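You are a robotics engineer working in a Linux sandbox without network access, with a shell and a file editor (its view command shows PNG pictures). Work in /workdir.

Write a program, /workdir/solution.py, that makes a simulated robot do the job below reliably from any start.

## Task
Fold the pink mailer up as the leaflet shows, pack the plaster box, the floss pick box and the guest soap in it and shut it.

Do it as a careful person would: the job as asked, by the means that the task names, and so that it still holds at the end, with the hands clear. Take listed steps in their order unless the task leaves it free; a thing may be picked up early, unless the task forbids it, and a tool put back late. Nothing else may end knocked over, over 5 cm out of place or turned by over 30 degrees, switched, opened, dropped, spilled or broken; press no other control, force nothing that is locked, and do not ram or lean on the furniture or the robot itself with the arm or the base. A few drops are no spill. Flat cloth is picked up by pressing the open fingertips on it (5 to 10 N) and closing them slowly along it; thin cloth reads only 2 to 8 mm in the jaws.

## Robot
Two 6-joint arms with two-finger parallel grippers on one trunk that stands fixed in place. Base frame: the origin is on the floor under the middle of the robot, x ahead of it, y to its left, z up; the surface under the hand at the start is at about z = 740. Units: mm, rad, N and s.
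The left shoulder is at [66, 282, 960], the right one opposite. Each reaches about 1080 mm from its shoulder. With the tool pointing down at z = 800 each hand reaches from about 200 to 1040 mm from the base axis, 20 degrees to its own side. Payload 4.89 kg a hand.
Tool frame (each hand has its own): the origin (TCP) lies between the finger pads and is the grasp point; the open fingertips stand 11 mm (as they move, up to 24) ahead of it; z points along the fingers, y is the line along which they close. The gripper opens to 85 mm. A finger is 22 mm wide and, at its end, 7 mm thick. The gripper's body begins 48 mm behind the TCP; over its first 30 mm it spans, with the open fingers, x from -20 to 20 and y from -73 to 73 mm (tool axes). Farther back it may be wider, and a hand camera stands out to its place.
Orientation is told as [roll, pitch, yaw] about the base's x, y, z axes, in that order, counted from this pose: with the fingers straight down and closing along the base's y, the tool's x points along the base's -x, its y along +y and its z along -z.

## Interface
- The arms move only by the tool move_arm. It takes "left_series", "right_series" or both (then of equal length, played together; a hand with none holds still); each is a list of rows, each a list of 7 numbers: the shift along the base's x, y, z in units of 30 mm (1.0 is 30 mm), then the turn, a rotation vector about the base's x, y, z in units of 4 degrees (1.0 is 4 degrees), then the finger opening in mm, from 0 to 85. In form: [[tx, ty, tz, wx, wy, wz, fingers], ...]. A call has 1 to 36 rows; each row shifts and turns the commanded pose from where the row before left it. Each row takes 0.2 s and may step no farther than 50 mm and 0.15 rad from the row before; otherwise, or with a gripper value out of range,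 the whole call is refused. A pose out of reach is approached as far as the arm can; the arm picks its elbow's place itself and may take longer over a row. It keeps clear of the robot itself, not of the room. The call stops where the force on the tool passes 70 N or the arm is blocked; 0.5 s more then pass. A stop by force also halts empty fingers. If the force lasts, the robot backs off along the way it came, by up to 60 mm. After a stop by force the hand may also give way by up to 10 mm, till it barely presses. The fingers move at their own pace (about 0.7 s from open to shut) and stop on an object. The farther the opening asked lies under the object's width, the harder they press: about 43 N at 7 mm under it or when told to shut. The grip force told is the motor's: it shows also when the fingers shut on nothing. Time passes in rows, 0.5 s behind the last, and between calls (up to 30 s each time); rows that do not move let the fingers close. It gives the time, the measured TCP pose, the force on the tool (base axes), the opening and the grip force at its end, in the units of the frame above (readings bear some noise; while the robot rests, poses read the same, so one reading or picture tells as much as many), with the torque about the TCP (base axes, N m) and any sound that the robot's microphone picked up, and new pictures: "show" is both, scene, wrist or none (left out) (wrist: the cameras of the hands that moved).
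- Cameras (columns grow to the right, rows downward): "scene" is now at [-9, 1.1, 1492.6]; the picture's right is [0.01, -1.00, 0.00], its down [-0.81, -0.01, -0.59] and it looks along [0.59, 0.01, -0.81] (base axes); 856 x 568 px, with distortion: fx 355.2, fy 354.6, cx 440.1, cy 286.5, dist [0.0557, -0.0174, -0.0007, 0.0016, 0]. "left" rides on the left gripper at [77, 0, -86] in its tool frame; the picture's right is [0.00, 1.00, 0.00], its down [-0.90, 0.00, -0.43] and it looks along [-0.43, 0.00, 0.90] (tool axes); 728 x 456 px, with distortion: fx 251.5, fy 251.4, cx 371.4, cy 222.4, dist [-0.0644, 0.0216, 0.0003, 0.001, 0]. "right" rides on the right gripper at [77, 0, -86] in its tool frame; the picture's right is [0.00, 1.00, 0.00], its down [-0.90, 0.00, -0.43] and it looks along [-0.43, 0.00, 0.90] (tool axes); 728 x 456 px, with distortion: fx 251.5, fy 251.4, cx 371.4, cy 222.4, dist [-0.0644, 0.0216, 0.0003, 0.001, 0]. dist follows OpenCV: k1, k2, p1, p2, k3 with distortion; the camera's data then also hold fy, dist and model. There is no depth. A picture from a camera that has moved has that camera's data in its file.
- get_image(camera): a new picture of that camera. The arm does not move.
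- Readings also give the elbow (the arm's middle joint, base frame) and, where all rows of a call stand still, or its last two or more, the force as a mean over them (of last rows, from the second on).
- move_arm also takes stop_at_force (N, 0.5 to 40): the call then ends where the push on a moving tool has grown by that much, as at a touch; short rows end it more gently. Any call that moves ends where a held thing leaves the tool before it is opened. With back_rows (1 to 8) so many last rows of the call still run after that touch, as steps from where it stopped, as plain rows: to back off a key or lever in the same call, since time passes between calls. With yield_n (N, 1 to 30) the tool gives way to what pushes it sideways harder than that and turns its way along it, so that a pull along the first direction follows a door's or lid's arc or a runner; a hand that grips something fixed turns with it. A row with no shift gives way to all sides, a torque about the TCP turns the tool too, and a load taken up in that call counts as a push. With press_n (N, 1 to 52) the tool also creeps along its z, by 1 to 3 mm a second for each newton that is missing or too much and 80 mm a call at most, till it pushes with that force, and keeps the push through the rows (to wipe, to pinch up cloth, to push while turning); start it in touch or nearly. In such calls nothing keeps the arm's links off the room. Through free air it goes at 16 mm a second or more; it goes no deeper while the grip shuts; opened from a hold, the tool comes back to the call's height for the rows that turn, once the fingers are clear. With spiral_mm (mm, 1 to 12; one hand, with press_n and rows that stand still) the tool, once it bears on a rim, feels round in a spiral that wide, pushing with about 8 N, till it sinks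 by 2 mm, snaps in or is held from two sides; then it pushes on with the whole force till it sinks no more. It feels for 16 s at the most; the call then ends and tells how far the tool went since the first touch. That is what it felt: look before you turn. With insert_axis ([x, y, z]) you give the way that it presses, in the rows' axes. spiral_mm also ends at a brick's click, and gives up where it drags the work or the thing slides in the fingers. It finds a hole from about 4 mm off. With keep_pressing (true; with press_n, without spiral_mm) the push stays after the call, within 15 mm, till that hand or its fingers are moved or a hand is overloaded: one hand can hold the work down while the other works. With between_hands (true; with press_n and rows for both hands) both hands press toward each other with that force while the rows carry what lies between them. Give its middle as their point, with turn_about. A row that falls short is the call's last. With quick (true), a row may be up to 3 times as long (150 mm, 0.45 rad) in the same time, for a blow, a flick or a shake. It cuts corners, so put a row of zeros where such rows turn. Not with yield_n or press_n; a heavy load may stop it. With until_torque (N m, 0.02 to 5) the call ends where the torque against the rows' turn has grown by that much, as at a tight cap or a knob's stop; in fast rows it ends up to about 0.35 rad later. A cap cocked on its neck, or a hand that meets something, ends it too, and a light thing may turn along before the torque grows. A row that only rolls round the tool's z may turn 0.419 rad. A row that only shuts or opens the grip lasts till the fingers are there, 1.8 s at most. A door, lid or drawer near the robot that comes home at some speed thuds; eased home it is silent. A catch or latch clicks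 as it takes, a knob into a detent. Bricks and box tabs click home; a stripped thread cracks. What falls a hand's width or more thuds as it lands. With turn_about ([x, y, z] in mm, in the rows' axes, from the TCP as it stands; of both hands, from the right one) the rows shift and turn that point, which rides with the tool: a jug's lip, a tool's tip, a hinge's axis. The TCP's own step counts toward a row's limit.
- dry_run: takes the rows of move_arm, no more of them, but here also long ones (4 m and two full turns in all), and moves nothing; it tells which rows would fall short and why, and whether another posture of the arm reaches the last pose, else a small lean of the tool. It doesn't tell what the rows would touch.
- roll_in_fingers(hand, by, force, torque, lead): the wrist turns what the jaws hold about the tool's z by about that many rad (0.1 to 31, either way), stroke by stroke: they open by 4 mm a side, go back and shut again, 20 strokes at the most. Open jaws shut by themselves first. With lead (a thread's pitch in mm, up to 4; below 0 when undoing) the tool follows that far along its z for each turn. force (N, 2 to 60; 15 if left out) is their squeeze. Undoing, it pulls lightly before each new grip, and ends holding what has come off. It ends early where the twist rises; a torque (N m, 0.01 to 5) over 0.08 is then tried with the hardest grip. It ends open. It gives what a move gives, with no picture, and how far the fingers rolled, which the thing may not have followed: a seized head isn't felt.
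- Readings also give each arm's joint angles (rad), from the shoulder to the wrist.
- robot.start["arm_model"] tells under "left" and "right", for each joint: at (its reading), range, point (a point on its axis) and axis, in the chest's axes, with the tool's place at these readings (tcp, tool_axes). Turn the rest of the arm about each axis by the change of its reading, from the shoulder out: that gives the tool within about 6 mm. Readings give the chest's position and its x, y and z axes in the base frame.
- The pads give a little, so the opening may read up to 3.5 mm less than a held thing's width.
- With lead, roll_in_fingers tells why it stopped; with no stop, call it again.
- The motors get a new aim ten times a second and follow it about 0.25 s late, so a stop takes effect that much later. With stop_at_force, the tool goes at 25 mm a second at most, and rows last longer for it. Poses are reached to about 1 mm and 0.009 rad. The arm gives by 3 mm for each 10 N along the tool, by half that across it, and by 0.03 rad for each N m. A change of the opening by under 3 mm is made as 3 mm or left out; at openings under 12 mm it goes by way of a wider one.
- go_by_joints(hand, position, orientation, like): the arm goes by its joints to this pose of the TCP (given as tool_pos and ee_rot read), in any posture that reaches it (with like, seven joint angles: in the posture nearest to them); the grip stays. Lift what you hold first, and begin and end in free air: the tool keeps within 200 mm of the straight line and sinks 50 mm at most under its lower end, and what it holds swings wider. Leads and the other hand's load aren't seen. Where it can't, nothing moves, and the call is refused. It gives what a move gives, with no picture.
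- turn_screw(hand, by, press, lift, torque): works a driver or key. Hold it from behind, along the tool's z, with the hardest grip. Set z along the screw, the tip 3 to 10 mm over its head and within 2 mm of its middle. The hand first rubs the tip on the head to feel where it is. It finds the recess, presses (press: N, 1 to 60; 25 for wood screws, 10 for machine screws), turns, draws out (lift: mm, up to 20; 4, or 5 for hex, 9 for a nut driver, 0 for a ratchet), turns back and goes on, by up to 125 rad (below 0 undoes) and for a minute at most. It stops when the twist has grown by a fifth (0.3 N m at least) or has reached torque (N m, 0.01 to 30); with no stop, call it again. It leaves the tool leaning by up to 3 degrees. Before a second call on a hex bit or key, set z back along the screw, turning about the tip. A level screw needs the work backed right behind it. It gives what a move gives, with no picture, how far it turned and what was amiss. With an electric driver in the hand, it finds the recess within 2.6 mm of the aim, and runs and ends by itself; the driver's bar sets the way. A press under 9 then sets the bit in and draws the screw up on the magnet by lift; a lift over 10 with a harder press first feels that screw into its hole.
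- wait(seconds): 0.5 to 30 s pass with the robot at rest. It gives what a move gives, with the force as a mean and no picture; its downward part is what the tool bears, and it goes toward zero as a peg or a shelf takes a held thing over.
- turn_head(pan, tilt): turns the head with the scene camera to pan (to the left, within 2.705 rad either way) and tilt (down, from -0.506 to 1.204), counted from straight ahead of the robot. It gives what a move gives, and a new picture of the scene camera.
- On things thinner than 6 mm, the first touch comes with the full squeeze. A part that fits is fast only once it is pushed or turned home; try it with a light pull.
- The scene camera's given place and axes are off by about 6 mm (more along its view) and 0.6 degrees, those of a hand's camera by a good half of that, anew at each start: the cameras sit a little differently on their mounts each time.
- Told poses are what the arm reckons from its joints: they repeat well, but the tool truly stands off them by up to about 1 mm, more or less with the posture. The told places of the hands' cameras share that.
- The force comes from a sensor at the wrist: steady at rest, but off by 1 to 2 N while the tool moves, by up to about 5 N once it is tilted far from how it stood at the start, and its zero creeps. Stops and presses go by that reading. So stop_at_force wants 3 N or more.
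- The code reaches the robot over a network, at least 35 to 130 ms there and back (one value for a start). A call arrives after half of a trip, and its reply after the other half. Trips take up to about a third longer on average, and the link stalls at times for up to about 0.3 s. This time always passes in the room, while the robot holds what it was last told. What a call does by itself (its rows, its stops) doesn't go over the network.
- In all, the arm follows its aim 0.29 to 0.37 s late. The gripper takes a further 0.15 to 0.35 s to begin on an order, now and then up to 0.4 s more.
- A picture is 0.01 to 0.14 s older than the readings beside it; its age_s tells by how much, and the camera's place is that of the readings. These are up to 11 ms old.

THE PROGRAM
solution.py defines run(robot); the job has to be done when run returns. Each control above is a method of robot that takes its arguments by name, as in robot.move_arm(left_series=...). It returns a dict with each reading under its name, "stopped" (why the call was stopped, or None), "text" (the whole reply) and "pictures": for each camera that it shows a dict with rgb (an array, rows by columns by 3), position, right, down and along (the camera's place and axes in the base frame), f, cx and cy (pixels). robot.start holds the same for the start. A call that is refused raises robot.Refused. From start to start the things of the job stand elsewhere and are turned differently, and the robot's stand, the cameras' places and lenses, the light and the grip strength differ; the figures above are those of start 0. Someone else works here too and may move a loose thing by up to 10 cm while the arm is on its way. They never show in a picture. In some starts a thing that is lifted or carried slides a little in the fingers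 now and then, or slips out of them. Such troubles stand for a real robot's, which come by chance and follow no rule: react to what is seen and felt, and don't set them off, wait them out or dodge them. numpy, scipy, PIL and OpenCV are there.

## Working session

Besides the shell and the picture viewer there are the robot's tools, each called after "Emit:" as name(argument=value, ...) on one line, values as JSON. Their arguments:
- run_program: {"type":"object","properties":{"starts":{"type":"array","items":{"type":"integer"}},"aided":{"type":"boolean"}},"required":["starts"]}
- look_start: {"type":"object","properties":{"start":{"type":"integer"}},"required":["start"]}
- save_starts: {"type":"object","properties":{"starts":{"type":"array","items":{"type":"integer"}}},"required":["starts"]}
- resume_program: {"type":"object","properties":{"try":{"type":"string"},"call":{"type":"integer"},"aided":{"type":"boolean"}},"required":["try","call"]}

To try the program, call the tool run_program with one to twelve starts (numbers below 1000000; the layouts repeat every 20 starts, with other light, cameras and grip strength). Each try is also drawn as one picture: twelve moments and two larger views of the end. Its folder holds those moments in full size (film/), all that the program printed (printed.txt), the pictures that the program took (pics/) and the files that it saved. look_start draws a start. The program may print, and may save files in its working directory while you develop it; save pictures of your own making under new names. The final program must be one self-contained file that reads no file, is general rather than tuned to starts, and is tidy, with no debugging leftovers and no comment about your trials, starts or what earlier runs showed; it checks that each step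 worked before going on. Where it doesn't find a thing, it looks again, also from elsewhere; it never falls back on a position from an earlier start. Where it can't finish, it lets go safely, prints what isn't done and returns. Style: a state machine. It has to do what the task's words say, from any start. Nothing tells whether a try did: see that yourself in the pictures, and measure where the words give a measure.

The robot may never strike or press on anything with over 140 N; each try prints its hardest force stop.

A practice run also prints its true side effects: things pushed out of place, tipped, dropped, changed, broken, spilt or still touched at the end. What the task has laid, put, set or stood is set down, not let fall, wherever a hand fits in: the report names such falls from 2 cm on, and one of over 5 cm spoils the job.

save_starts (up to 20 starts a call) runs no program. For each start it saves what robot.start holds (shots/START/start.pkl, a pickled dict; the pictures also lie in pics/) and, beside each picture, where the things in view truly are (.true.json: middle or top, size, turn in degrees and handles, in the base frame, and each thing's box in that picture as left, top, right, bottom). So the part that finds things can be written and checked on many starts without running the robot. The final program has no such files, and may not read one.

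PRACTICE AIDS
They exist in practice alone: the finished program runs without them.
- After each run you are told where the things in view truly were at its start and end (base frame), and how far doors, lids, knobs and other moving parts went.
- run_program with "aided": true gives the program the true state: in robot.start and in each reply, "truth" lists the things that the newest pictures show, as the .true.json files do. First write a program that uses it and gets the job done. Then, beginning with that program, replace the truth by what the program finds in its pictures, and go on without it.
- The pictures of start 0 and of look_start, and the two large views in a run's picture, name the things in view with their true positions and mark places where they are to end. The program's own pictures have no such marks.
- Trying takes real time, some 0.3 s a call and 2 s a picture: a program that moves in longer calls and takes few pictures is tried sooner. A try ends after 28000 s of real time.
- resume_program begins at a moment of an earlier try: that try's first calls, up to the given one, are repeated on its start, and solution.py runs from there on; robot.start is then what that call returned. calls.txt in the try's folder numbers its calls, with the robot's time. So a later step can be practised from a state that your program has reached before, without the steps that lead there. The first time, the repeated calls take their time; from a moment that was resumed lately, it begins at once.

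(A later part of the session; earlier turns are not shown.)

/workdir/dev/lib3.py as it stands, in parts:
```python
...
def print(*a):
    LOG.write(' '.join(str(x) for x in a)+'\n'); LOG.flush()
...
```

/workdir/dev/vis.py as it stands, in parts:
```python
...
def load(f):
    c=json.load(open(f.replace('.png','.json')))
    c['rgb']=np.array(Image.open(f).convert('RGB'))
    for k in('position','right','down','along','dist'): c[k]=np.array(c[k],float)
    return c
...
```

```bash
cd /workdir && cat dev/e14.py && ls runs | tail -30
```

```text
L,Rr='left','right'
def ear(b,h,side,sg):
    Re=ori(90*side,0,57*side); a=-side*Y
    O=A(sg*63.5,side*95,24); n=-sg*X
    wr=lambda e,r=45,**k:b.wrap(O,a,n,Re,r,e,omin=12,**k)
    p=wr(-28,48)
    b.go(h,(p[0]+b.M@A(0,side*55,25),p[1],p[2]),p,*[wr(e) for e in range(-14,170,13)],None); b.angles('ear in',(h,))
    p=wr(95,40)
    b.go(h,wr(140),wr(115,42),p,(p[0]+b.M@A(0,side*85,30),p[1],p[2]))
    b.angles('ear rest',(h,'scene'),frame=True)
def groupA(b,var):
    Rl=ori(0); hF=A(-61.5,-25,1.5)
    b.move(right=b.hold_way(30,-45,ori(0,0,-30),high=150),left=[b.pose(A(-156,-25,200),Rl)]+b.lift_way(hF,-X,77.5,Rl))
    b.press(Rr,52)
    for k in range(3):
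        if k: b.go(L,*b.lift_way(hF,-X,77.5,Rl,70))
        if b.lift(L,hF,-X,77.5,Rl,(18 if var%2 else 22)+3*k): break
    b.angles('front lifted')
    b.unhold(Rr,50)
    hF=A(-61.5,-70,1.5)
    b.move(right=b.hold_way(0,-160,ori(0,0,-42),high=70),left=[b.by(L,[-50,0,0]),b.pose(A(-168,-70,8),Rl)])
    b.press(Rr,45)
    b.angles('rest',('scene',),frame=True)
    sw=lambda t:b.sweep(hF,-X,77.5,Rl,t,16)
    def rel(): b.go(L,*[sw(t) for t in(125,105,85,65,55)],None); b.angles('front rest')
    def again(to=141): b.go(L,*[sw(t) for t in(75,95,115,130,137,to)],None,tag='again'); b.angles('again')
    b.go(L,*[sw(t) for t in list(range(16,130,10))+[134,141]],None,tag='front over')
    b.angles('front over')
    if var<5: rel()
    if var<3:
        again(); b.pause((3,8,20)[var]); b.angles('waited'); rel()
    if var==3:
        again(); b.go(L,*[sw(t) for t in(130,120,130,141)*5],None); rel()
    if var>=4:
        if var==4: again()
        b.go(L,sw(146),sw(150),sw(153),None,None,tag='hard'); b.angles('hard'); b.pause(3 if var==4 else 8); b.angles('waited'); rel()
    gripF=var in(0,1,3)
    if gripF:
        Rh=ori(-90)
        b.go(L,b.by(L,[0,0,70]),b.pose(A(-75,50,120),Rh,60),b.pose(A(-70,50,45),Rh,60),b.pose(A(-61.5,50,45),Rh,30),b.pose(A(-61.5,50,45),Rh,0),None,None,None)
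        b.press(L,25)
    else:
        b.go(L,b.by(L,[0,0,70]),*b.hold_way(0,55,ori(0,0,15),high=130)); b.press(L,45)
    b.angles('held',('scene','left'),frame=True)
    b.unhold(Rr,45)
    side=-1; h=Rr
    b.go(h,b.pose(A(-60,side*230,90),ori(60*side,0,50*side),60))
    ear(b,h,side,-1)
    R=ori(0); d=side*Y; hI=A(0,side*178.5,1.5); hO=A(0,side*98.5,1.5)
    b.go(h,b.pose(A(0,side*250,90),ori(45*side,0,35*side)),*b.lift_way(hI,d,79.5,R,60))
    for k in range(2):
        if k: b.go(h,*b.lift_way(hI,d,79.5,R,70))
        if b.lift(h,hI,d,79.5,R,11+3*k,56): break
    b.angles('side lifted')
    Rw=ori(0,0,35*side)
    way=[b.by(h,d*30),b.pose(A(0,side*285,45),ori(0,0,20*side)),b.pose(A(0,side*278,8),Rw)]
    for t in (9,12,16,21,27,34,42,50,58,66,74,82,88):
        way.append(b.sweep(hO,d,156,ori(0,0,side*max(0,35*(1-(t-9)/60))),t,np.interp(t,[9,16,60,88],[15,24,26,38 if var%2==0 else 24]),np.interp(t,[50,82],[0,50])))
    b.go(h,*way,tag='side up'); b.angles('side up',(h,))
    O=A(0,side*95.5,78.5)
    rr=(lambda e:np.interp(e,[70,180],[38,62])) if var%2==0 else (lambda e:np.interp(e,[70,180],[50,62]))
    wr=lambda e:b.wrap(O,-Z,-d,R,rr(e),e,t=4.5,wide=50)
    b.go(h,*[wr(e) for e in range(15,91,12)],tag='roll 90'); b.angles('roll 90',(h,))
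    b.go(h,*[wr(e) for e in range(96,137,8)],tag='roll 136'); b.angles('roll 136',(h,))
    b.go(h,*[wr(e) for e in range(144,170,8)],None,tag='roll 170'); b.angles('roll 170',(h,))
    b.go(h,b.pose(O-Z*61,R,0),None,None,None,None,tag='pinch',both=True); b.angles('pinch',(h,L))
    b.go(h,b.by(h,-Z*12,step=3),None,None,tag='deeper'); b.angles('deeper',(h,L))
    b.go(h,(b.cmd[h][0]+Z*6,None,22),None,None,None,tag='loose'); b.angles('loose',(h,L))
    b.go(h,b.by(h,-Z*14,step=2),stop_at_force=20,tag='palm'); b.angles('palm',(h,L))
    b.go(h,(b.cmd[h][0],None,40),None,None,b.by(h,Z*25),tag='open'); b.angles('open',(h,L))
def groupB(b,var):
    Rl=ori(0); Rf=ori(-90); hT=A(258,-30,1.5)
    b.move(right=b.hold_way(30,-45,ori(0,0,-30),high=150),left=[b.pose(A(345,-25,200),Rl)]+b.lift_way(hT,X,71,Rl))
    b.press(Rr,52)
    for k in range(3):
        if k: b.go(L,*b.lift_way(hT,X,71,Rl,70))
        if b.lift(L,hT,X,71,Rl,(12 if var%2 else 16)+3*k,60): break
    b.angles('flap lifted',('left',))
    b.unhold(Rr,50)
    b.move(right=b.hold_way(0,-160,ori(0,0,-42),high=70),left=[b.by(L,[42,0,0]),b.pose(A(345,-60,6),Rl)])
    b.press(Rr,45)
    b.angles('rest',('scene','left'),frame=True)
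    hT=A(258,-60,1.5); hB=A(61.5,-60,1.5)
    r0=262 if var in(7,9) else 257
    p1=lambda t:b.sweep(hB,X,np.interp(t,[7,30],[257,r0]),Rl,t,np.interp(t,[7,30,150],[26,30,18]))
    top=154 if var in(6,7) else 136
    b.go(L,*[p1(t) for t in (7,9,12,16,21,27,34,42,50,58,66,74,82)],tag='back up'); b.angles('back up')
    b.go(L,*[p1(t) for t in list(range(90,top,8))+[top]],None,tag='back 1'); b.angles('back 1')
    if var in(6,7): b.pause(5); b.angles('waited')
    b.go(L,*[p1(t) for t in range(top-10,65,-11)],b.pose(A(230,0,260),Rl)); b.angles('back rest 1')
    if var>7:
        r={8:62,9:62,10:100,11:185}[var]; hB=A(61.5,0,1.5)
        bk=lambda t:b.sweep(hB,X,r,ori(-90,np.interp(t,[70,130],[45,20])),t,0,step=20)
        b.go(L,b.pose(A(240,0,200),ori(-90,15)),b.pose(A(200,0,max(110,r)),ori(-90,40)),*[bk(t) for t in range(45,90,10)],tag='back 85'); b.angles('back 85')
        b.go(L,*[bk(t) for t in (95,105,115,125,133,139,{62:142,100:144,185:150}[r])],None,tag='back 2'); b.angles('back 2')
        b.pause(5); b.angles('waited')
        b.go(L,*[bk(t) for t in (125,105,85,65)],b.pose(A(200,40,max(130,r)),ori(-90,30))); b.angles('back rest 2')
    Rh=ori(0,0,15)
    b.go(L,b.pose(A(220,230,230),ori(-40)),b.pose(A(0,200,200),Rh),*b.hold_way(0,55,Rh,high=130))
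    b.press(L,35)
    b.angles('held',('scene','left'),frame=True)
    b.unhold(Rr,45)
    b.go(Rr,b.pose(A(60,-230,90),ori(-60,0,-50),60))
    ear(b,Rr,-1,1)
def run(robot):
    b=Bot(robot); b.frame(); var=START//20%12
    (groupA if var<6 else groupB)(b,var)
002_start0
003_start0
004_start0
005_start0
006_start0
007_start0
008_start0
009_start0
010_start0
011_start0
012_start0
013_start0
013_start20
013_start40
013_start60
014_start0
014_start100
014_start120
014_start140
014_start160
014_start180
014_start20
014_start200
014_start220
014_start40
014_start60
014_start80
```

```bash
cd /workdir && for s in 120 160 200; do echo "== $s"; cut -c1-230 runs/014_start$s/log.txt; done; ls runs/014_start200 runs/014_start200/pics | head -70
```

```text
== 120
4 edge l tip[340.  -30.4   1.2] e[3.1 0.2 1.4] F[ 9.4 -0.8  0. ] 
5 edge+ l tip[340.1 -30.3   0.4] e[5.8 0.3 3. ] F[17.  -1.   0.8] 
6 arc l tip[307.1 -29.9  60.7] e[3.4 0.7 5.4] F[ 8.6 -0.1  8.3] 
  #7 t=15 flap lifted M[506, 311, 741] yaw0 tilt0 flap=58
8 None r tip[ 29.8 -44.5  26.4] e[  0.2   0.  -26.3] F[-0.3 -0.5 -0.1] 
  #12 t=20 rest M[502, 311, 742] yaw0 tilt0 flap=27
13 back up l tip[109.9 -59.8 230.5] e[ 0.1  0.2 -0.5] F[ 1.8 -0.2  1.2] 
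  #14 t=23 back up M[502, 311, 741] yaw0 tilt0 B=63 flap=44 lid=14 rwt=1
15 back 1 l tip[-140.8  -59.5  106.1] e[ 1.   0.5 -1.6] F[-1.5  0.4  2.8] 
  #16 t=27 back 1 M[502, 311, 741] yaw0 tilt0 B=136 flap=36 lid=16 rbe=-3 rwt=1
  #18 t=33 waited M[502, 311, 741] yaw0 tilt0 B=136 flap=36 lid=16 rbe=-3 rwt=1
  #20 t=36 back rest 1 M[502, 311, 742] yaw0 tilt0 B=77 flap=28 lid=5 rbe=-1 rwt=1
  #24 t=42 held M[502, 311, 741] yaw0 tilt0 B=77 lbe=-1 rbe=-1 rwt=1
25 None r tip[   3.  -160.3   30. ] e[ -1.2   0.2 -20. ] F[ 0.4 -0.8  0.2] 
  #28 t=52 ear in M[505, 334, 741] yaw7 tilt0 B=74 lbe=-1 rbe=135 rlw=48 rwt=1
  #31 t=54 ear rest M[505, 333, 741] yaw7 tilt0 B=75 lbe=-1 lid=1 rbe=69 rwt=1
== 160
4 edge l tip[340.4 -30.6   1.7] e[3.  0.6 1.5] F[10.6  0.3 -0.1] 
5 edge+ l tip[340.5 -30.4   0.4] e[4.9 0.8 2.3] F[16.3  0.6  1.3] 
6 arc l tip[306.6 -30.6  61.6] e[2.6 0.6 5.7] F[8.3 0.3 7.9] 
  #7 t=15 flap lifted M[506, 311, 741] yaw0 tilt0 flap=59
8 None r tip[ 30.2 -45.4  26.1] e[  0.7   0.  -27.1] F[ 1.2  1.5 -0.4] 
  #12 t=20 rest M[502, 311, 742] yaw0 tilt0 flap=27
13 back up l tip[109.2 -59.1 230.8] e[-0.6  0.9 -0.2] F[ 1.3 -0.4  0.4] 
  #14 t=24 back up M[502, 311, 741] yaw0 tilt0 B=64 flap=43 lid=13 rwt=1
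15 back 1 l tip[-97.2 -59.3 167. ] e[ 0.2  0.7 -0.7] F[0.  0.6 0.8] 
  #16 t=27 back 1 M[502, 311, 741] yaw0 tilt0 B=124 flap=34 lid=9 rwt=1
  #18 t=30 back rest 1 M[502, 311, 742] yaw0 tilt0 B=57 flap=28 lid=1 rwt=1
19 back 85 l tip[74.5  0.6 58.4] e[ 0.6  0.6 -0.4] F[-1.3  0.3 -0.2] 
  #20 t=36 back 85 M[502, 311, 741] yaw0 tilt0 B=84 flap=28 lid=1 rwt=1
21 back 2 l tip[22.5  0.1 39.7] e[2.3 0.2 1.3] F[ 4.2 -2.4  3.1] 
  #22 t=39 back 2 M[502, 311, 741] yaw0 tilt0 B=138 lbe=-4 lid=1 rbe=-4 rwt=1
  #24 t=45 waited M[502, 311, 741] yaw0 tilt0 B=139 lbe=-6 lid=1 rbe=-6 rwt=1
  #26 t=48 back rest 2 M[502, 311, 742] yaw1 tilt0 B=78 flap=28 lbe=-1 lid=1 rbe=-1 rwt=1
  #30 t=54 held M[502, 311, 741] yaw1 tilt0 B=78 lbe=-1 rbe=-1 rwt=1
31 None r tip[   1.1 -160.    31.1] e[  0.8   0.2 -19.3] F[ 1.5  1.4 -1.2] 
33 None r tip[ 56.2 -79.9  25.3] e[0. 0. 0.] F[ 2.2  1.3 -2.1] o22.4 stopped in row 21 (left hand): the force on the tool passed its limit at 70 N (the readings are from after the stop); the commanded pose is now the measured one
  #34 t=64 ear in M[498, 340, 741] yaw5 tilt0 B=79 lbe=-1 rbe=67 rlw=13 rwt=1
  #37 t=66 ear rest M[498, 340, 741] yaw5 tilt0 B=78 lbe=-1 rbe=49 rwt=1
== 200
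4 edge l tip[340.1 -30.4   0.4] e[2.7 0.6 0.9] F[ 8.8 -1.2  0.4] 
5 edge+ l tip[340.1 -30.2   0.1] e[5.6 0.8 2.3] F[17.  -0.8  0.7] 
6 arc l tip[306.9 -30.2  60.5] e[3.2 0.8 4.8] F[8.5 0.3 7.5] 
  #7 t=15 flap lifted M[506, 311, 741] yaw0 tilt0 flap=58
8 None r tip[ 29.4 -45.4  26.1] e[ -0.6   0.1 -26.9] F[ 0.4  1.  -1.8] 
  #12 t=20 rest M[502, 311, 741] yaw0 tilt0 flap=27
13 back up l tip[109.9 -59.2 230.6] e[ 0.   0.8 -0.4] F[ 1.9 -0.5  1.2] 
  #14 t=24 back up M[502, 311, 741] yaw0 tilt0 B=63 flap=44 lid=14 rwt=1
15 back 1 l tip[-96.2 -59.5 165.9] e[ 1.2  0.5 -1.8] F[-0.2  0.   1.2] 
  #16 t=27 back 1 M[502, 311, 741] yaw0 tilt0 B=123 flap=36 lid=9 rwt=1
  #18 t=30 back rest 1 M[502, 311, 742] yaw0 tilt0 B=57 flap=28 lid=1 rwt=1
19 back 85 l tip[78.3  1.  95.2] e[ 1.1  1.  -1.4] F[2.7 0.2 1.4] 
  #20 t=36 back 85 M[502, 311, 741] yaw0 tilt0 B=84 flap=28 lid=1 rwt=1
21 back 2 l tip[-8.8  0.9 59.5] e[3.  0.9 0.4] F[ 6.5 -0.9  4.8] 
  #22 t=38 back 2 M[502, 311, 741] yaw0 tilt0 B=140 flap=28 lid=9 rbe=-7 rwt=1
  #24 t=44 waited M[502, 311, 741] yaw1 tilt0 B=141 lbe=-10 lid=7 rbe=-10 rwt=1
  #26 t=48 back rest 2 M[502, 311, 741] yaw1 tilt0 B=80 flap=28 lbe=-1 lid=1 rbe=-1 rwt=1
  #30 t=54 held M[502, 311, 741] yaw1 tilt0 B=80 lbe=-1 rbe=-1 rwt=1
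31 None r tip[   1.  -159.6   30.8] e[ -0.5   0.6 -19.4] F[ 1.3  1.3 -1.9] 
33 None r tip[ 66.4 -67.8  25.4] e[  6.9 -10.6   1.2] F[ 11.  -25.4  -0.3] o14.1 
  #34 t=64 ear in M[503, 337, 741] yaw7 tilt0 B=85 lbe=-1 rbe=102 rlw=32 rwt=1
  #37 t=66 ear rest M[503, 337, 741] yaw7 tilt0 B=80 lbe=-1 lid=-1 rbe=54 rwt=1
runs/014_start200:
calls.txt
film
film.png
log.txt
pics
printed.txt
solution.py

runs/014_start200/pics:
000_left.json
000_left.png
000_right.json
000_right.png
000_scene.json
000_scene.png
009_left.json
009_left.png
013_scene.json
013_scene.png
014_left.json
014_left.png
016_scene.json
016_scene.png
018_scene.json
018_scene.png
020_scene.json
020_scene.png
023_scene.json
023_scene.png
025_scene.json
025_scene.png
028_scene.json
028_scene.png
030_scene.json
030_scene.png
034_scene.json
034_scene.png
035_left.json
035_left.png
040_right.json
040_right.png
042_right.json
042_right.png
043_scene.json
043_scene.png
```

```bash
cd /workdir && ls start0 start0/pics; cat dev/vis.py; cat dev/fake.py; cat dev/mont.py
```

```text
start0:
pics

start0/pics:
000_left.json
000_left.png
000_right.json
000_right.png
000_scene.json
000_scene.png
import numpy as np, json, cv2
from PIL import Image
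def load(f):
    c=json.load(open(f.replace('.png','.json')))
    c['rgb']=np.array(Image.open(f).convert('RGB'))
    for k in('position','right','down','along','dist'): c[k]=np.array(c[k],float)
    return c
def project(c,P):
    d=np.asarray(P,float)-c['position']
    z=d@c['along']; z=np.where(z<1e-3,1e-3,z); x=d@c['right']/z; y=d@c['down']/z
    k1,k2,p1,p2,k3=c['dist']; r2=x*x+y*y; s=1+k1*r2+k2*r2**2+k3*r2**3
    xd=x*s+2*p1*x*y+p2*(r2+2*x*x); yd=y*s+p1*(r2+2*y*y)+2*p2*x*y
    u=c['f']*xd+c['cx']; v=c['fy']*yd+c['cy']
    u=np.where(r2>4,-1000,u)
    return np.stack([u,v],-1)
def rect(c,x0,x1,y0,y1,z,res):
    xs=np.arange(x1,x0,-res); ys=np.arange(y1,y0,-res)
    X,Y=np.meshgrid(xs,ys,indexing='ij')
    uv=project(c,np.stack([X,Y,np.full_like(X,z)],-1)).astype(np.float32)
    return cv2.remap(c['rgb'],uv[...,0],uv[...,1],cv2.INTER_CUBIC),uv
"""offline reach check: python3 dev/fake.py solution.py start"""
import sys,pickle,json,os,numpy as np
sys.path.insert(0,'/workdir/dev')
from kin import Arm,R0
from scipy.spatial.transform import Rotation as Rot
def segd(p,q,r,s):
    t=np.linspace(0,1,9)[:,None]; a=p+(q-p)*t; b=r+(s-r)*t
    return np.linalg.norm(a[:,None]-b[None],axis=2).min()
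class Fake:
    class Refused(Exception): pass
    def __init__(s,n):
        s.start=pickle.load(open('/workdir/shots/%d/start.pkl'%(n%20),'rb'))
        s.truth=json.load(open('/workdir/shots/%d/pics/000_scene.true.json'%(n%20)))['things']
        s.start['truth']=s.truth
        s.arm={h:Arm(s.start,h) for h in('left','right')}; s.q={h:s.arm[h].at.copy() for h in s.arm}
        s.p={h:np.array(s.start[h+'_tool_pos'],float) for h in s.arm}; s.R={h:Rot.from_euler('xyz',s.start[h+'_ee_rot']).as_matrix()@R0 for h in s.arm}
        s.o={h:85. for h in s.arm}; s.t=0; s.n=0; s.F={h:np.zeros(3) for h in s.arm}; s.trace=[]
    def reply(s,stopped=None):
        s.n+=1
        r={'stopped':stopped,'text':'','clock':s.t,'truth':s.truth,'pictures':{}}
        for h in s.arm:
            r[h+'_tool_pos']=s.p[h].copy(); r[h+'_ee_rot']=Rot.from_matrix(s.R[h]@R0.T).as_euler('xyz'); r[h+'_opening']=s.o[h]; r[h+'_force']=s.F[h]; r[h+'_finger_force']=0
        return r
    def get_image(s,camera): s.t+=.1; return s.reply()
    def wait(s,seconds): s.t+=seconds; return s.reply()
    def caps(s,h):
        t,R,P,Ax=s.arm[h].fk(s.q[h]); z=R[:,2]
        return [('grip',t-z*60,t-z*140,42),('cam',t-z*95+R[:,0]*60,t-z*95+R[:,0]*88,22),('link',t-z*55+R[:,1]*50,t-z*55-R[:,1]*50,20),('tip',t+z*8,t-z*30,14),
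                ('w3',t-z*140,t-z*290,42),('w2',t-z*242,P[4]+(P[4]-(t-z*242))*.4,42),('w1',P[4],P[3],42),('fore',P[3],P[2],45)]
    def move_arm(s,left_series=None,right_series=None,stop_at_force=None,quick=False,**k):
        ser={h:v for h,v in(('left',left_series),('right',right_series)) if v}
        n=len(next(iter(ser.values()))); assert n<=36; bad=set()
        if stop_at_force: n=min(n,max(1,n//2))
        for i in range(n):
            for h,v in ser.items():
                r=np.array(v[i]); m=3 if quick else 1
                assert np.linalg.norm(r[:3])*30<=50*m and np.radians(np.linalg.norm(r[3:6])*4)<=.15*m and 0<=r[6]<=85,r
                s.p[h]=s.p[h]+r[:3]*30; s.R[h]=Rot.from_rotvec(np.radians(r[3:6]*4)).as_matrix()@s.R[h]; s.o[h]=r[6]
                if np.linalg.norm(r[:2])>1e-6: s.F[h]=-np.r_[r[:2],0]/np.linalg.norm(r[:2])*10
                a=s.arm[h]; q,ok=a.ik(s.p[h],s.R[h],s.q[h])
                if not ok: bad.add(h+' unreachable')
                if np.abs(q-s.q[h]).max()>.45*m: bad.add(h+' jump')
                s.q[h]=q
                for j in range(6):
                    if not a.rng[j,0]+.08<q[j]<a.rng[j,1]-.1: bad.add('%s joint%d'%(h,j))
                if abs(np.sin(q[4]))<.25: bad.add(h+' singular')
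                for nm,p,e,rad in s.caps(h):
                    if nm not in('tip',) and min(p[2],e[2])-rad*(.8 if nm in('grip','link') else 1)<744: bad.add('%s %s low'%(h,nm))
            for a in s.caps('left'):
                for b in s.caps('right'):
                    if segd(a[1],a[2],b[1],b[2])<a[3]+b[3]+12: bad.add('near %s-%s'%(a[0],b[0]))
            s.trace.append({h:(s.p[h].copy(),s.R[h].copy(),s.o[h],s.q[h].copy()) for h in s.arm})
        s.t+=n*.2+.65
        if bad: print('call',s.n+1,sorted(bad),{h:(s.p[h].round().tolist(),s.q[h].round(2).tolist()) for h in ser})
        return s.reply('as was asked' if stop_at_force else None)
if __name__=='__main__':
    src=open(sys.argv[1]).read(); n=int(sys.argv[2]); os.makedirs('/tmp/f_start%d'%n,exist_ok=True); os.chdir('/tmp/f_start%d'%n)
    g={}; exec(compile(src,'solution','exec'),g); f=Fake(n); g['run'](f); print('calls',f.n,'time',round(f.t))
import sys
from PIL import Image, ImageDraw
# usage: mont.py out cols scale rot files...
out,cols,sc,rot=sys.argv[1],int(sys.argv[2]),float(sys.argv[3]),int(sys.argv[4])
ims=[]
for f in sys.argv[5:]:
    im=Image.open(f).convert('RGB')
    if rot: im=im.rotate(rot,expand=True)
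    im=im.resize((int(im.width*sc),int(im.height*sc)),Image.LANCZOS)
    ImageDraw.Draw(im).text((3,3),f.split('/')[-1],fill=(255,255,0))
    ims.append(im)
w=max(i.width for i in ims);h=max(i.height for i in ims)
W=Image.new('RGB',(w*cols,h*((len(ims)+cols-1)//cols)))
for k,im in enumerate(ims): W.paste(im,((k%cols)*w,(k//cols)*h))
W.save(out)
```

View /workdir/start0/pics/000_scene.png

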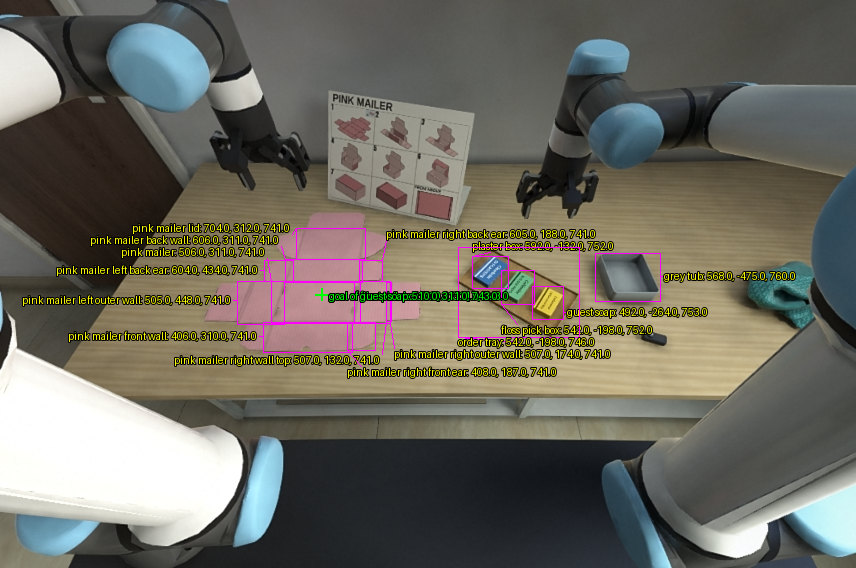

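```bash
cd /workdir && ls *.png dev/*.png 2>/dev/null; cat shots/0/pics/000_scene.true.json | python3 -c "
import json,sys
d=json.load(sys.stdin)
for k,v in d.items():
    if k!='things': print(k,v)
for t in d['things']: print({k:v for k,v in t.items()})
" | cut -c1-420
```

```text
time_s 0.0
{'name': 'pink mailer', 'centre': [506.0, 311.0, 741.0], 'size': [196.0, 123.0, 3.0], 'yaw': -90.0, 'tilt': 0, 'foot_top_z': [740.0, 743.0], 'box': [271, 281, 360, 323]}
{'name': 'plaster box', 'centre': [592.0, -132.0, 752.0], 'size': [90.0, 50.0, 17.0], 'yaw': 140.0, 'tilt': 0, 'foot_top_z': [744.0, 761.0], 'box': [472, 256, 508, 288]}
{'name': 'pink mailer inside', 'top': [510.0, 311.0, 743.0], 'size': [152.0, 96.0], 'yaw': -90.0}
{'name': 'floss pick box', 'centre': [542.0, -198.0, 752.0], 'size': [85.0, 48.0, 17.0], 'yaw': 143.0, 'tilt': 0, 'foot_top_z': [744.0, 761.0], 'box': [501, 270, 534, 304]}
{'name': 'guest soap', 'centre': [492.0, -264.0, 753.0], 'size': [75.0, 46.0, 18.0], 'yaw': 146.0, 'tilt': 0, 'foot_top_z': [744.0, 762.0], 'box': [532, 286, 563, 319]}
{'name': 'order tray', 'centre': [542.0, -198.0, 746.0], 'size': [150.0, 270.0, 12.0], 'yaw': 143.0, 'tilt': 0, 'foot_top_z': [740.0, 752.0], 'box': [458, 247, 579, 337]}
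{'name': 'pink mailer back wall', 'centre': [606.0, 311.0, 741.0], 'moves': 'turns', 'axis': [0.01, -1.0, 0.0], 'pivot': [567.0, 311.0, 741.0], 'now': -0.0, 'shut_open': [90.0, 0.0], 'box': [285, 259, 362, 282]}
{'name': 'grey tub', 'centre': [568.0, -475.0, 760.0], 'size': [110.0, 130.0, 40.0], 'yaw': -90.0, 'tilt': 0, 'foot_top_z': [740.0, 780.0], 'box': [595, 253, 660, 301]}
{'name': 'pink mailer right back ear', 'centre': [605.0, 188.0, 741.0], 'handles': [[601.0, 167.0, 741.0]], 'moves': 'turns', 'axis': [-1.0, -0.01, 0.0], 'pivot': [607.0, 216.0, 741.0], 'now': 0.0, 'shut_open': [90.0, 0.0], 'box': [359, 260, 382, 281]}
{'name': 'pink mailer right outer wall', 'centre': [507.0, 174.0, 741.0], 'moves': 'turns', 'axis': [-1.0, -0.01, 0.0], 'pivot': [506.0, 212.0, 741.0], 'now': -0.0, 'shut_open': [90.0, 0.0], 'box': [354, 281, 390, 323]}
{'name': 'pink mailer front wall', 'centre': [406.0, 310.0, 741.0], 'moves': 'turns', 'axis': [-0.01, 1.0, 0.0], 'pivot': [444.0, 310.0, 741.0], 'now': 0.0, 'shut_open': [90.0, 0.0], 'box': [263, 322, 352, 352]}
{'name': 'pink mailer left back ear', 'centre': [604.0, 434.0, 741.0], 'handles': [[600.0, 456.0, 741.0]], 'moves': 'turns', 'axis': [1.0, 0.01, 0.0], 'pivot': [606.0, 406.0, 741.0], 'now': 0.0, 'shut_open': [90.0, 0.0], 'box': [264, 260, 293, 281]}
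{'name': 'pink mailer left outer wall', 'centre': [505.0, 448.0, 741.0], 'moves': 'turns', 'axis': [1.0, 0.01, 0.0], 'pivot': [505.0, 409.0, 741.0], 'now': 0.0, 'shut_open': [90.0, 0.0], 'box': [237, 281, 284, 324]}
{'name': 'pink mailer lid', 'centre': [704.0, 312.0, 741.0], 'moves': 'turns', 'axis': [0.01, -1.0, 0.0], 'pivot': [644.0, 311.0, 741.0], 'now': 0.0, 'shut_open': [90.0, 0.0], 'box': [296, 228, 365, 259]}
{'name': 'pink mailer right wall top', 'centre': [507.0, 132.0, 741.0], 'moves': 'turns', 'axis': [-1.0, -0.01, 0.0], 'pivot': [507.0, 135.0, 741.0], 'now': 0.0, 'shut_open': [90.0, 0.0], 'box': [386, 282, 391, 321]}
{'name': 'pink mailer right front ear', 'centre': [408.0, 187.0, 741.0], 'handles': [[412.0, 166.0, 741.0]], 'moves': 'turns', 'axis': [-1.0, -0.01, 0.0], 'pivot': [406.0, 215.0, 741.0], 'now': -0.0, 'shut_open': [90.0, 0.0], 'box': [347, 322, 375, 350]}
```

```bash
cd /workdir && ls /tmp/*.png | head -50; ls runs/002_start0/pics | head -30; cut -c1-200 runs/014_start100/log.txt | tail -32
```

```text
/tmp/a.png
/tmp/b.png
/tmp/leaf.png
/tmp/m0.png
/tmp/m1.png
/tmp/mosaic.png
000_left.json
000_left.png
000_right.json
000_right.png
000_scene.json
000_scene.png
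001_left.json
001_left.png
002_left.json
002_left.png
003_left.json
003_left.png
005_left.json
005_left.png
006_left.json
006_left.png
007_left.json
007_left.png
009_left.json
009_left.png
010_left.json
010_left.png
011_left.json
011_left.png
014_left.json
014_left.png
015_left.json
015_left.png
017_left.json
017_left.png
14 front over l tip[-26.6 -69.6  42.8] e[-0.9  0.4  1.4] F[-6.2  0.6  4.8] 
  #15 t=25 front over M[527, 312, 742] yaw0 tilt0 F=139 lfe=-4 rfe=-5 rwt=1
16 hard l tip[-21.4 -69.7  36.5] e[-2.9  0.3  5.7] F[-14.    1.8  16.7] 
  #17 t=26 hard M[528, 312, 741] yaw0 tilt0 F=146 lfe=-19 rfe=-19 rwt=1
  #19 t=35 waited M[528, 312, 742] yaw0 tilt0 F=149 lfe=-32 rfe=-32 rwt=1
  #21 t=38 front rest M[528, 312, 742] yaw0 tilt0 F=88 lfe=-14 rfe=-14 rwt=1
  #25 t=42 held M[528, 312, 741] yaw0 tilt0 F=88 lfe=-14 rfe=-14 rwt=1
26 None r tip[ -22.  -160.3   30.4] e[  0.2   0.3 -20.1] F[-0.3  0.7 -0.9] 
  #29 t=52 ear in M[529, 313, 741] yaw0 tilt0 F=86 lfe=-14 rfe=168 rwt=1
  #32 t=53 ear rest M[530, 313, 741] yaw1 tilt0 F=88 lfe=-14 rfe=88 rwt=1
35 edge r tip[   0.7 -263.4   -0.1] e[ 0.  -0.7 -0.1] F[ 0.7 -1.8 -0.5] 
36 edge+ r tip[   0.3 -262.9   -0.2] e[-0.4 -3.5 -0.2] F[ -0.6 -11.1   0.7] 
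37 arc r tip[   0.7 -228.1   62.7] e[ 0.1 -1.4  0.4] F[ 0.3 -3.3  0.2] 
  #38 t=66 side lifted M[530, 313, 741] yaw0 tilt0 F=88 lfe=-14 rfe=88 riw=42 rwt=15
39 side up r tip[  -0.7 -137.4  133.1] e[-0.8  0.  -0.2] F[-0.1 -2.  -0.1] o49.9 
  #40 t=72 side up M[531, 314, 741] yaw1 tilt0 F=88 lfe=-14 rfe=88 riw=34 row=69 rwt=12
41 roll 90 r tip[ -0.3 -79.7  85.7] e[-0.3  0.5 -0.1] F[ 0.1 -1.2  0.9] o63.7 
  #42 t=74 roll 90 M[531, 314, 741] yaw1 tilt0 F=88 lfe=-14 rfe=90 riw=51 row=90 rwt=38
43 roll 136 r tip[ -0.3 -75.9  40.3] e[-0.3  0.4 -0.2] F[ 0.6 -0.1 -0.1] o47.7 
  #44 t=77 roll 136 M[531, 314, 741] yaw1 tilt0 F=88 lfe=-14 rfe=90 riw=51 row=89 rwt=84
45 roll 170 r tip[ -0.2 -87.4  28.2] e[-0.3  1.6  8. ] F[-1.4  2.7 14.1] o24.8 
  #46 t=79 roll 170 M[531, 314, 741] yaw1 tilt0 F=88 lfe=-14 rfe=90 riw=64 row=89 rwt=98
47 pinch l tip[ 0.7 56.   2.3] e[ 1.8  1.9 -0.1] F[-4.9  0.8 43.3] | r tip[  0.1 -88.6  28.6] e[-0.1  6.2 11.1] F[ 0.3 14.1 18.7] o22.1 
  #49 t=81 pinch M[531, 313, 741] yaw1 tilt0 F=88 lfe=-14 rfe=90 riw=77 row=89 rwt=89
50 deeper r tip[  0.2 -88.7  28.6] e[ 0.   6.1 23.1] F[-5.1  6.3 42.4] o21.6 
  #52 t=83 deeper M[531, 313, 741] yaw1 tilt0 F=88 lfe=-14 rfe=90 riw=78 row=89 rwt=88
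53 loose r tip[ -0.9 -90.3  17.1] e[-1.   4.6  5.5] F[ 0.6 12.9  7.6] o24.0 
  #55 t=86 loose M[531, 313, 741] yaw1 tilt0 F=88 lfe=-14 rfe=90 riw=87 row=89 rwt=82
56 palm r tip[ -0.3 -88.7   8.7] e[-0.5  6.1 11.1] F[ 0.8 13.2 16.8] o24.0 
  #58 t=88 palm M[531, 313, 741] yaw1 tilt0 F=88 lfe=-14 rfe=90 riw=88 row=89 rwt=82
59 open r tip[ -1.2 -95.7  23.9] e[-1.2 -0.2 -0.2] F[-0.6  0.4 -1.3] o40.0 
  #61 t=91 open M[531, 313, 741] yaw0 tilt0 F=88 lfe=-14 rfe=90 riw=82 row=89 rwt=83
```

View /tmp/leaf.png

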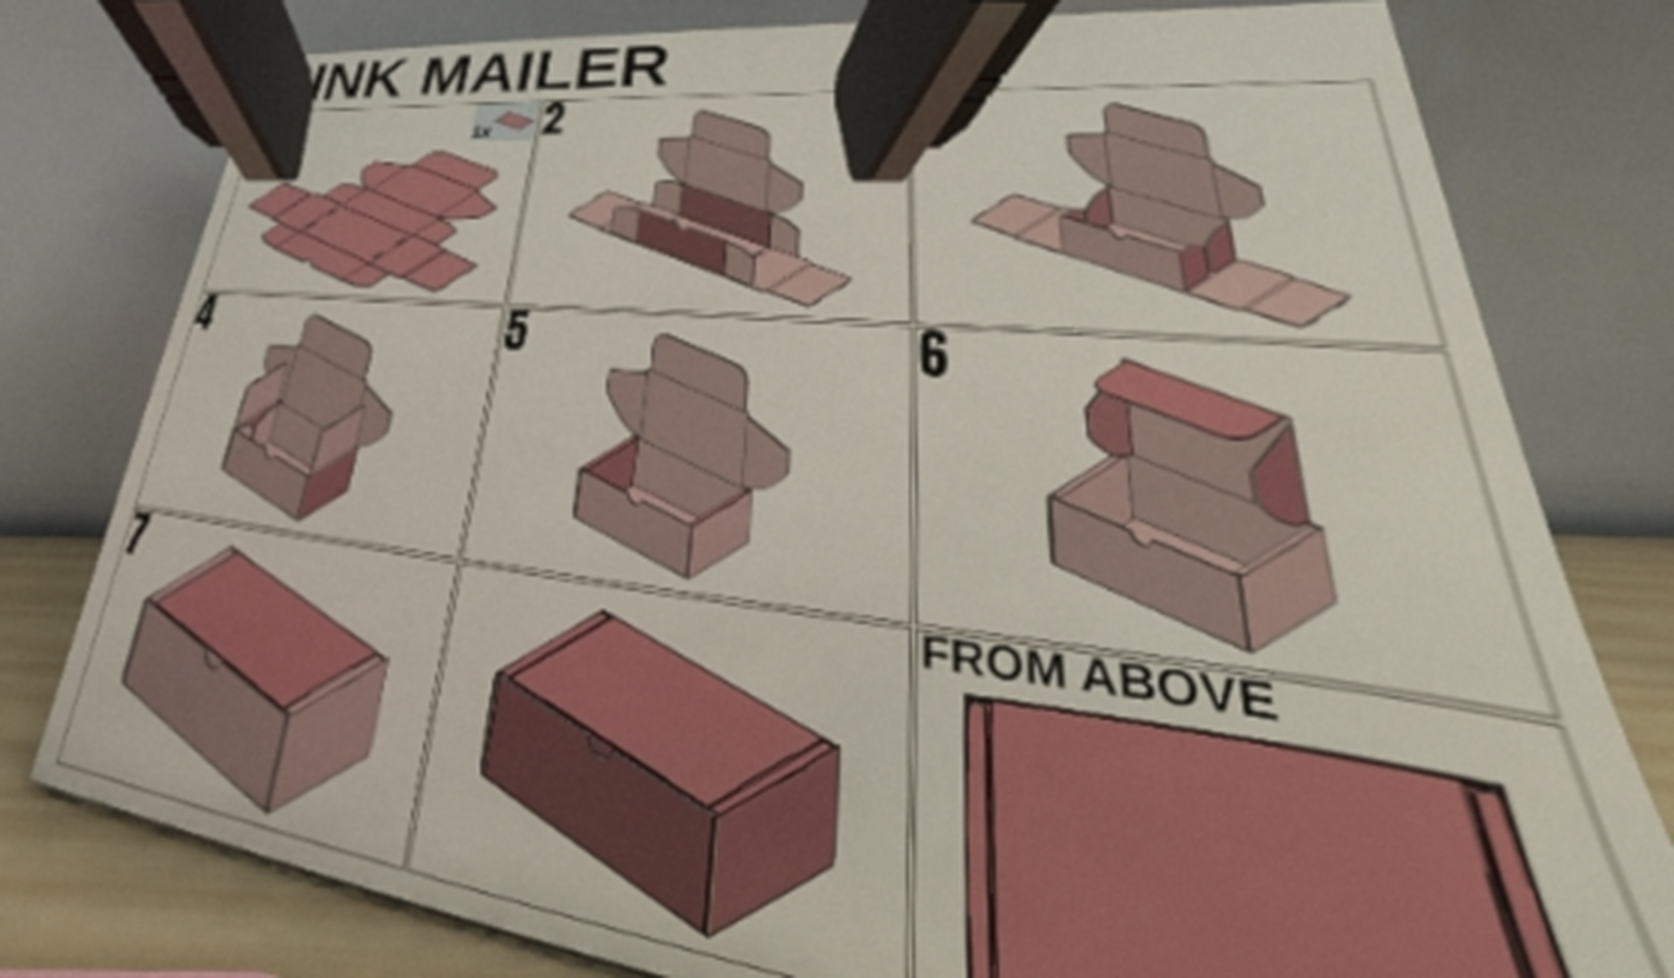

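```bash
cd /workdir && ls runs/014_start100/pics/*right.png | tail -9; python3 dev/mont.py /tmp/a.png 2 1.0 0 $(ls runs/014_start100/pics/*right.png | tail -6)
```

```text
runs/014_start100/pics/048_right.png
runs/014_start100/pics/050_right.png
runs/014_start100/pics/053_right.png
runs/014_start100/pics/055_right.png
runs/014_start100/pics/057_right.png
runs/014_start100/pics/061_right.png
runs/014_start100/pics/064_right.png
runs/014_start100/pics/067_right.png
runs/014_start100/pics/071_right.png
```

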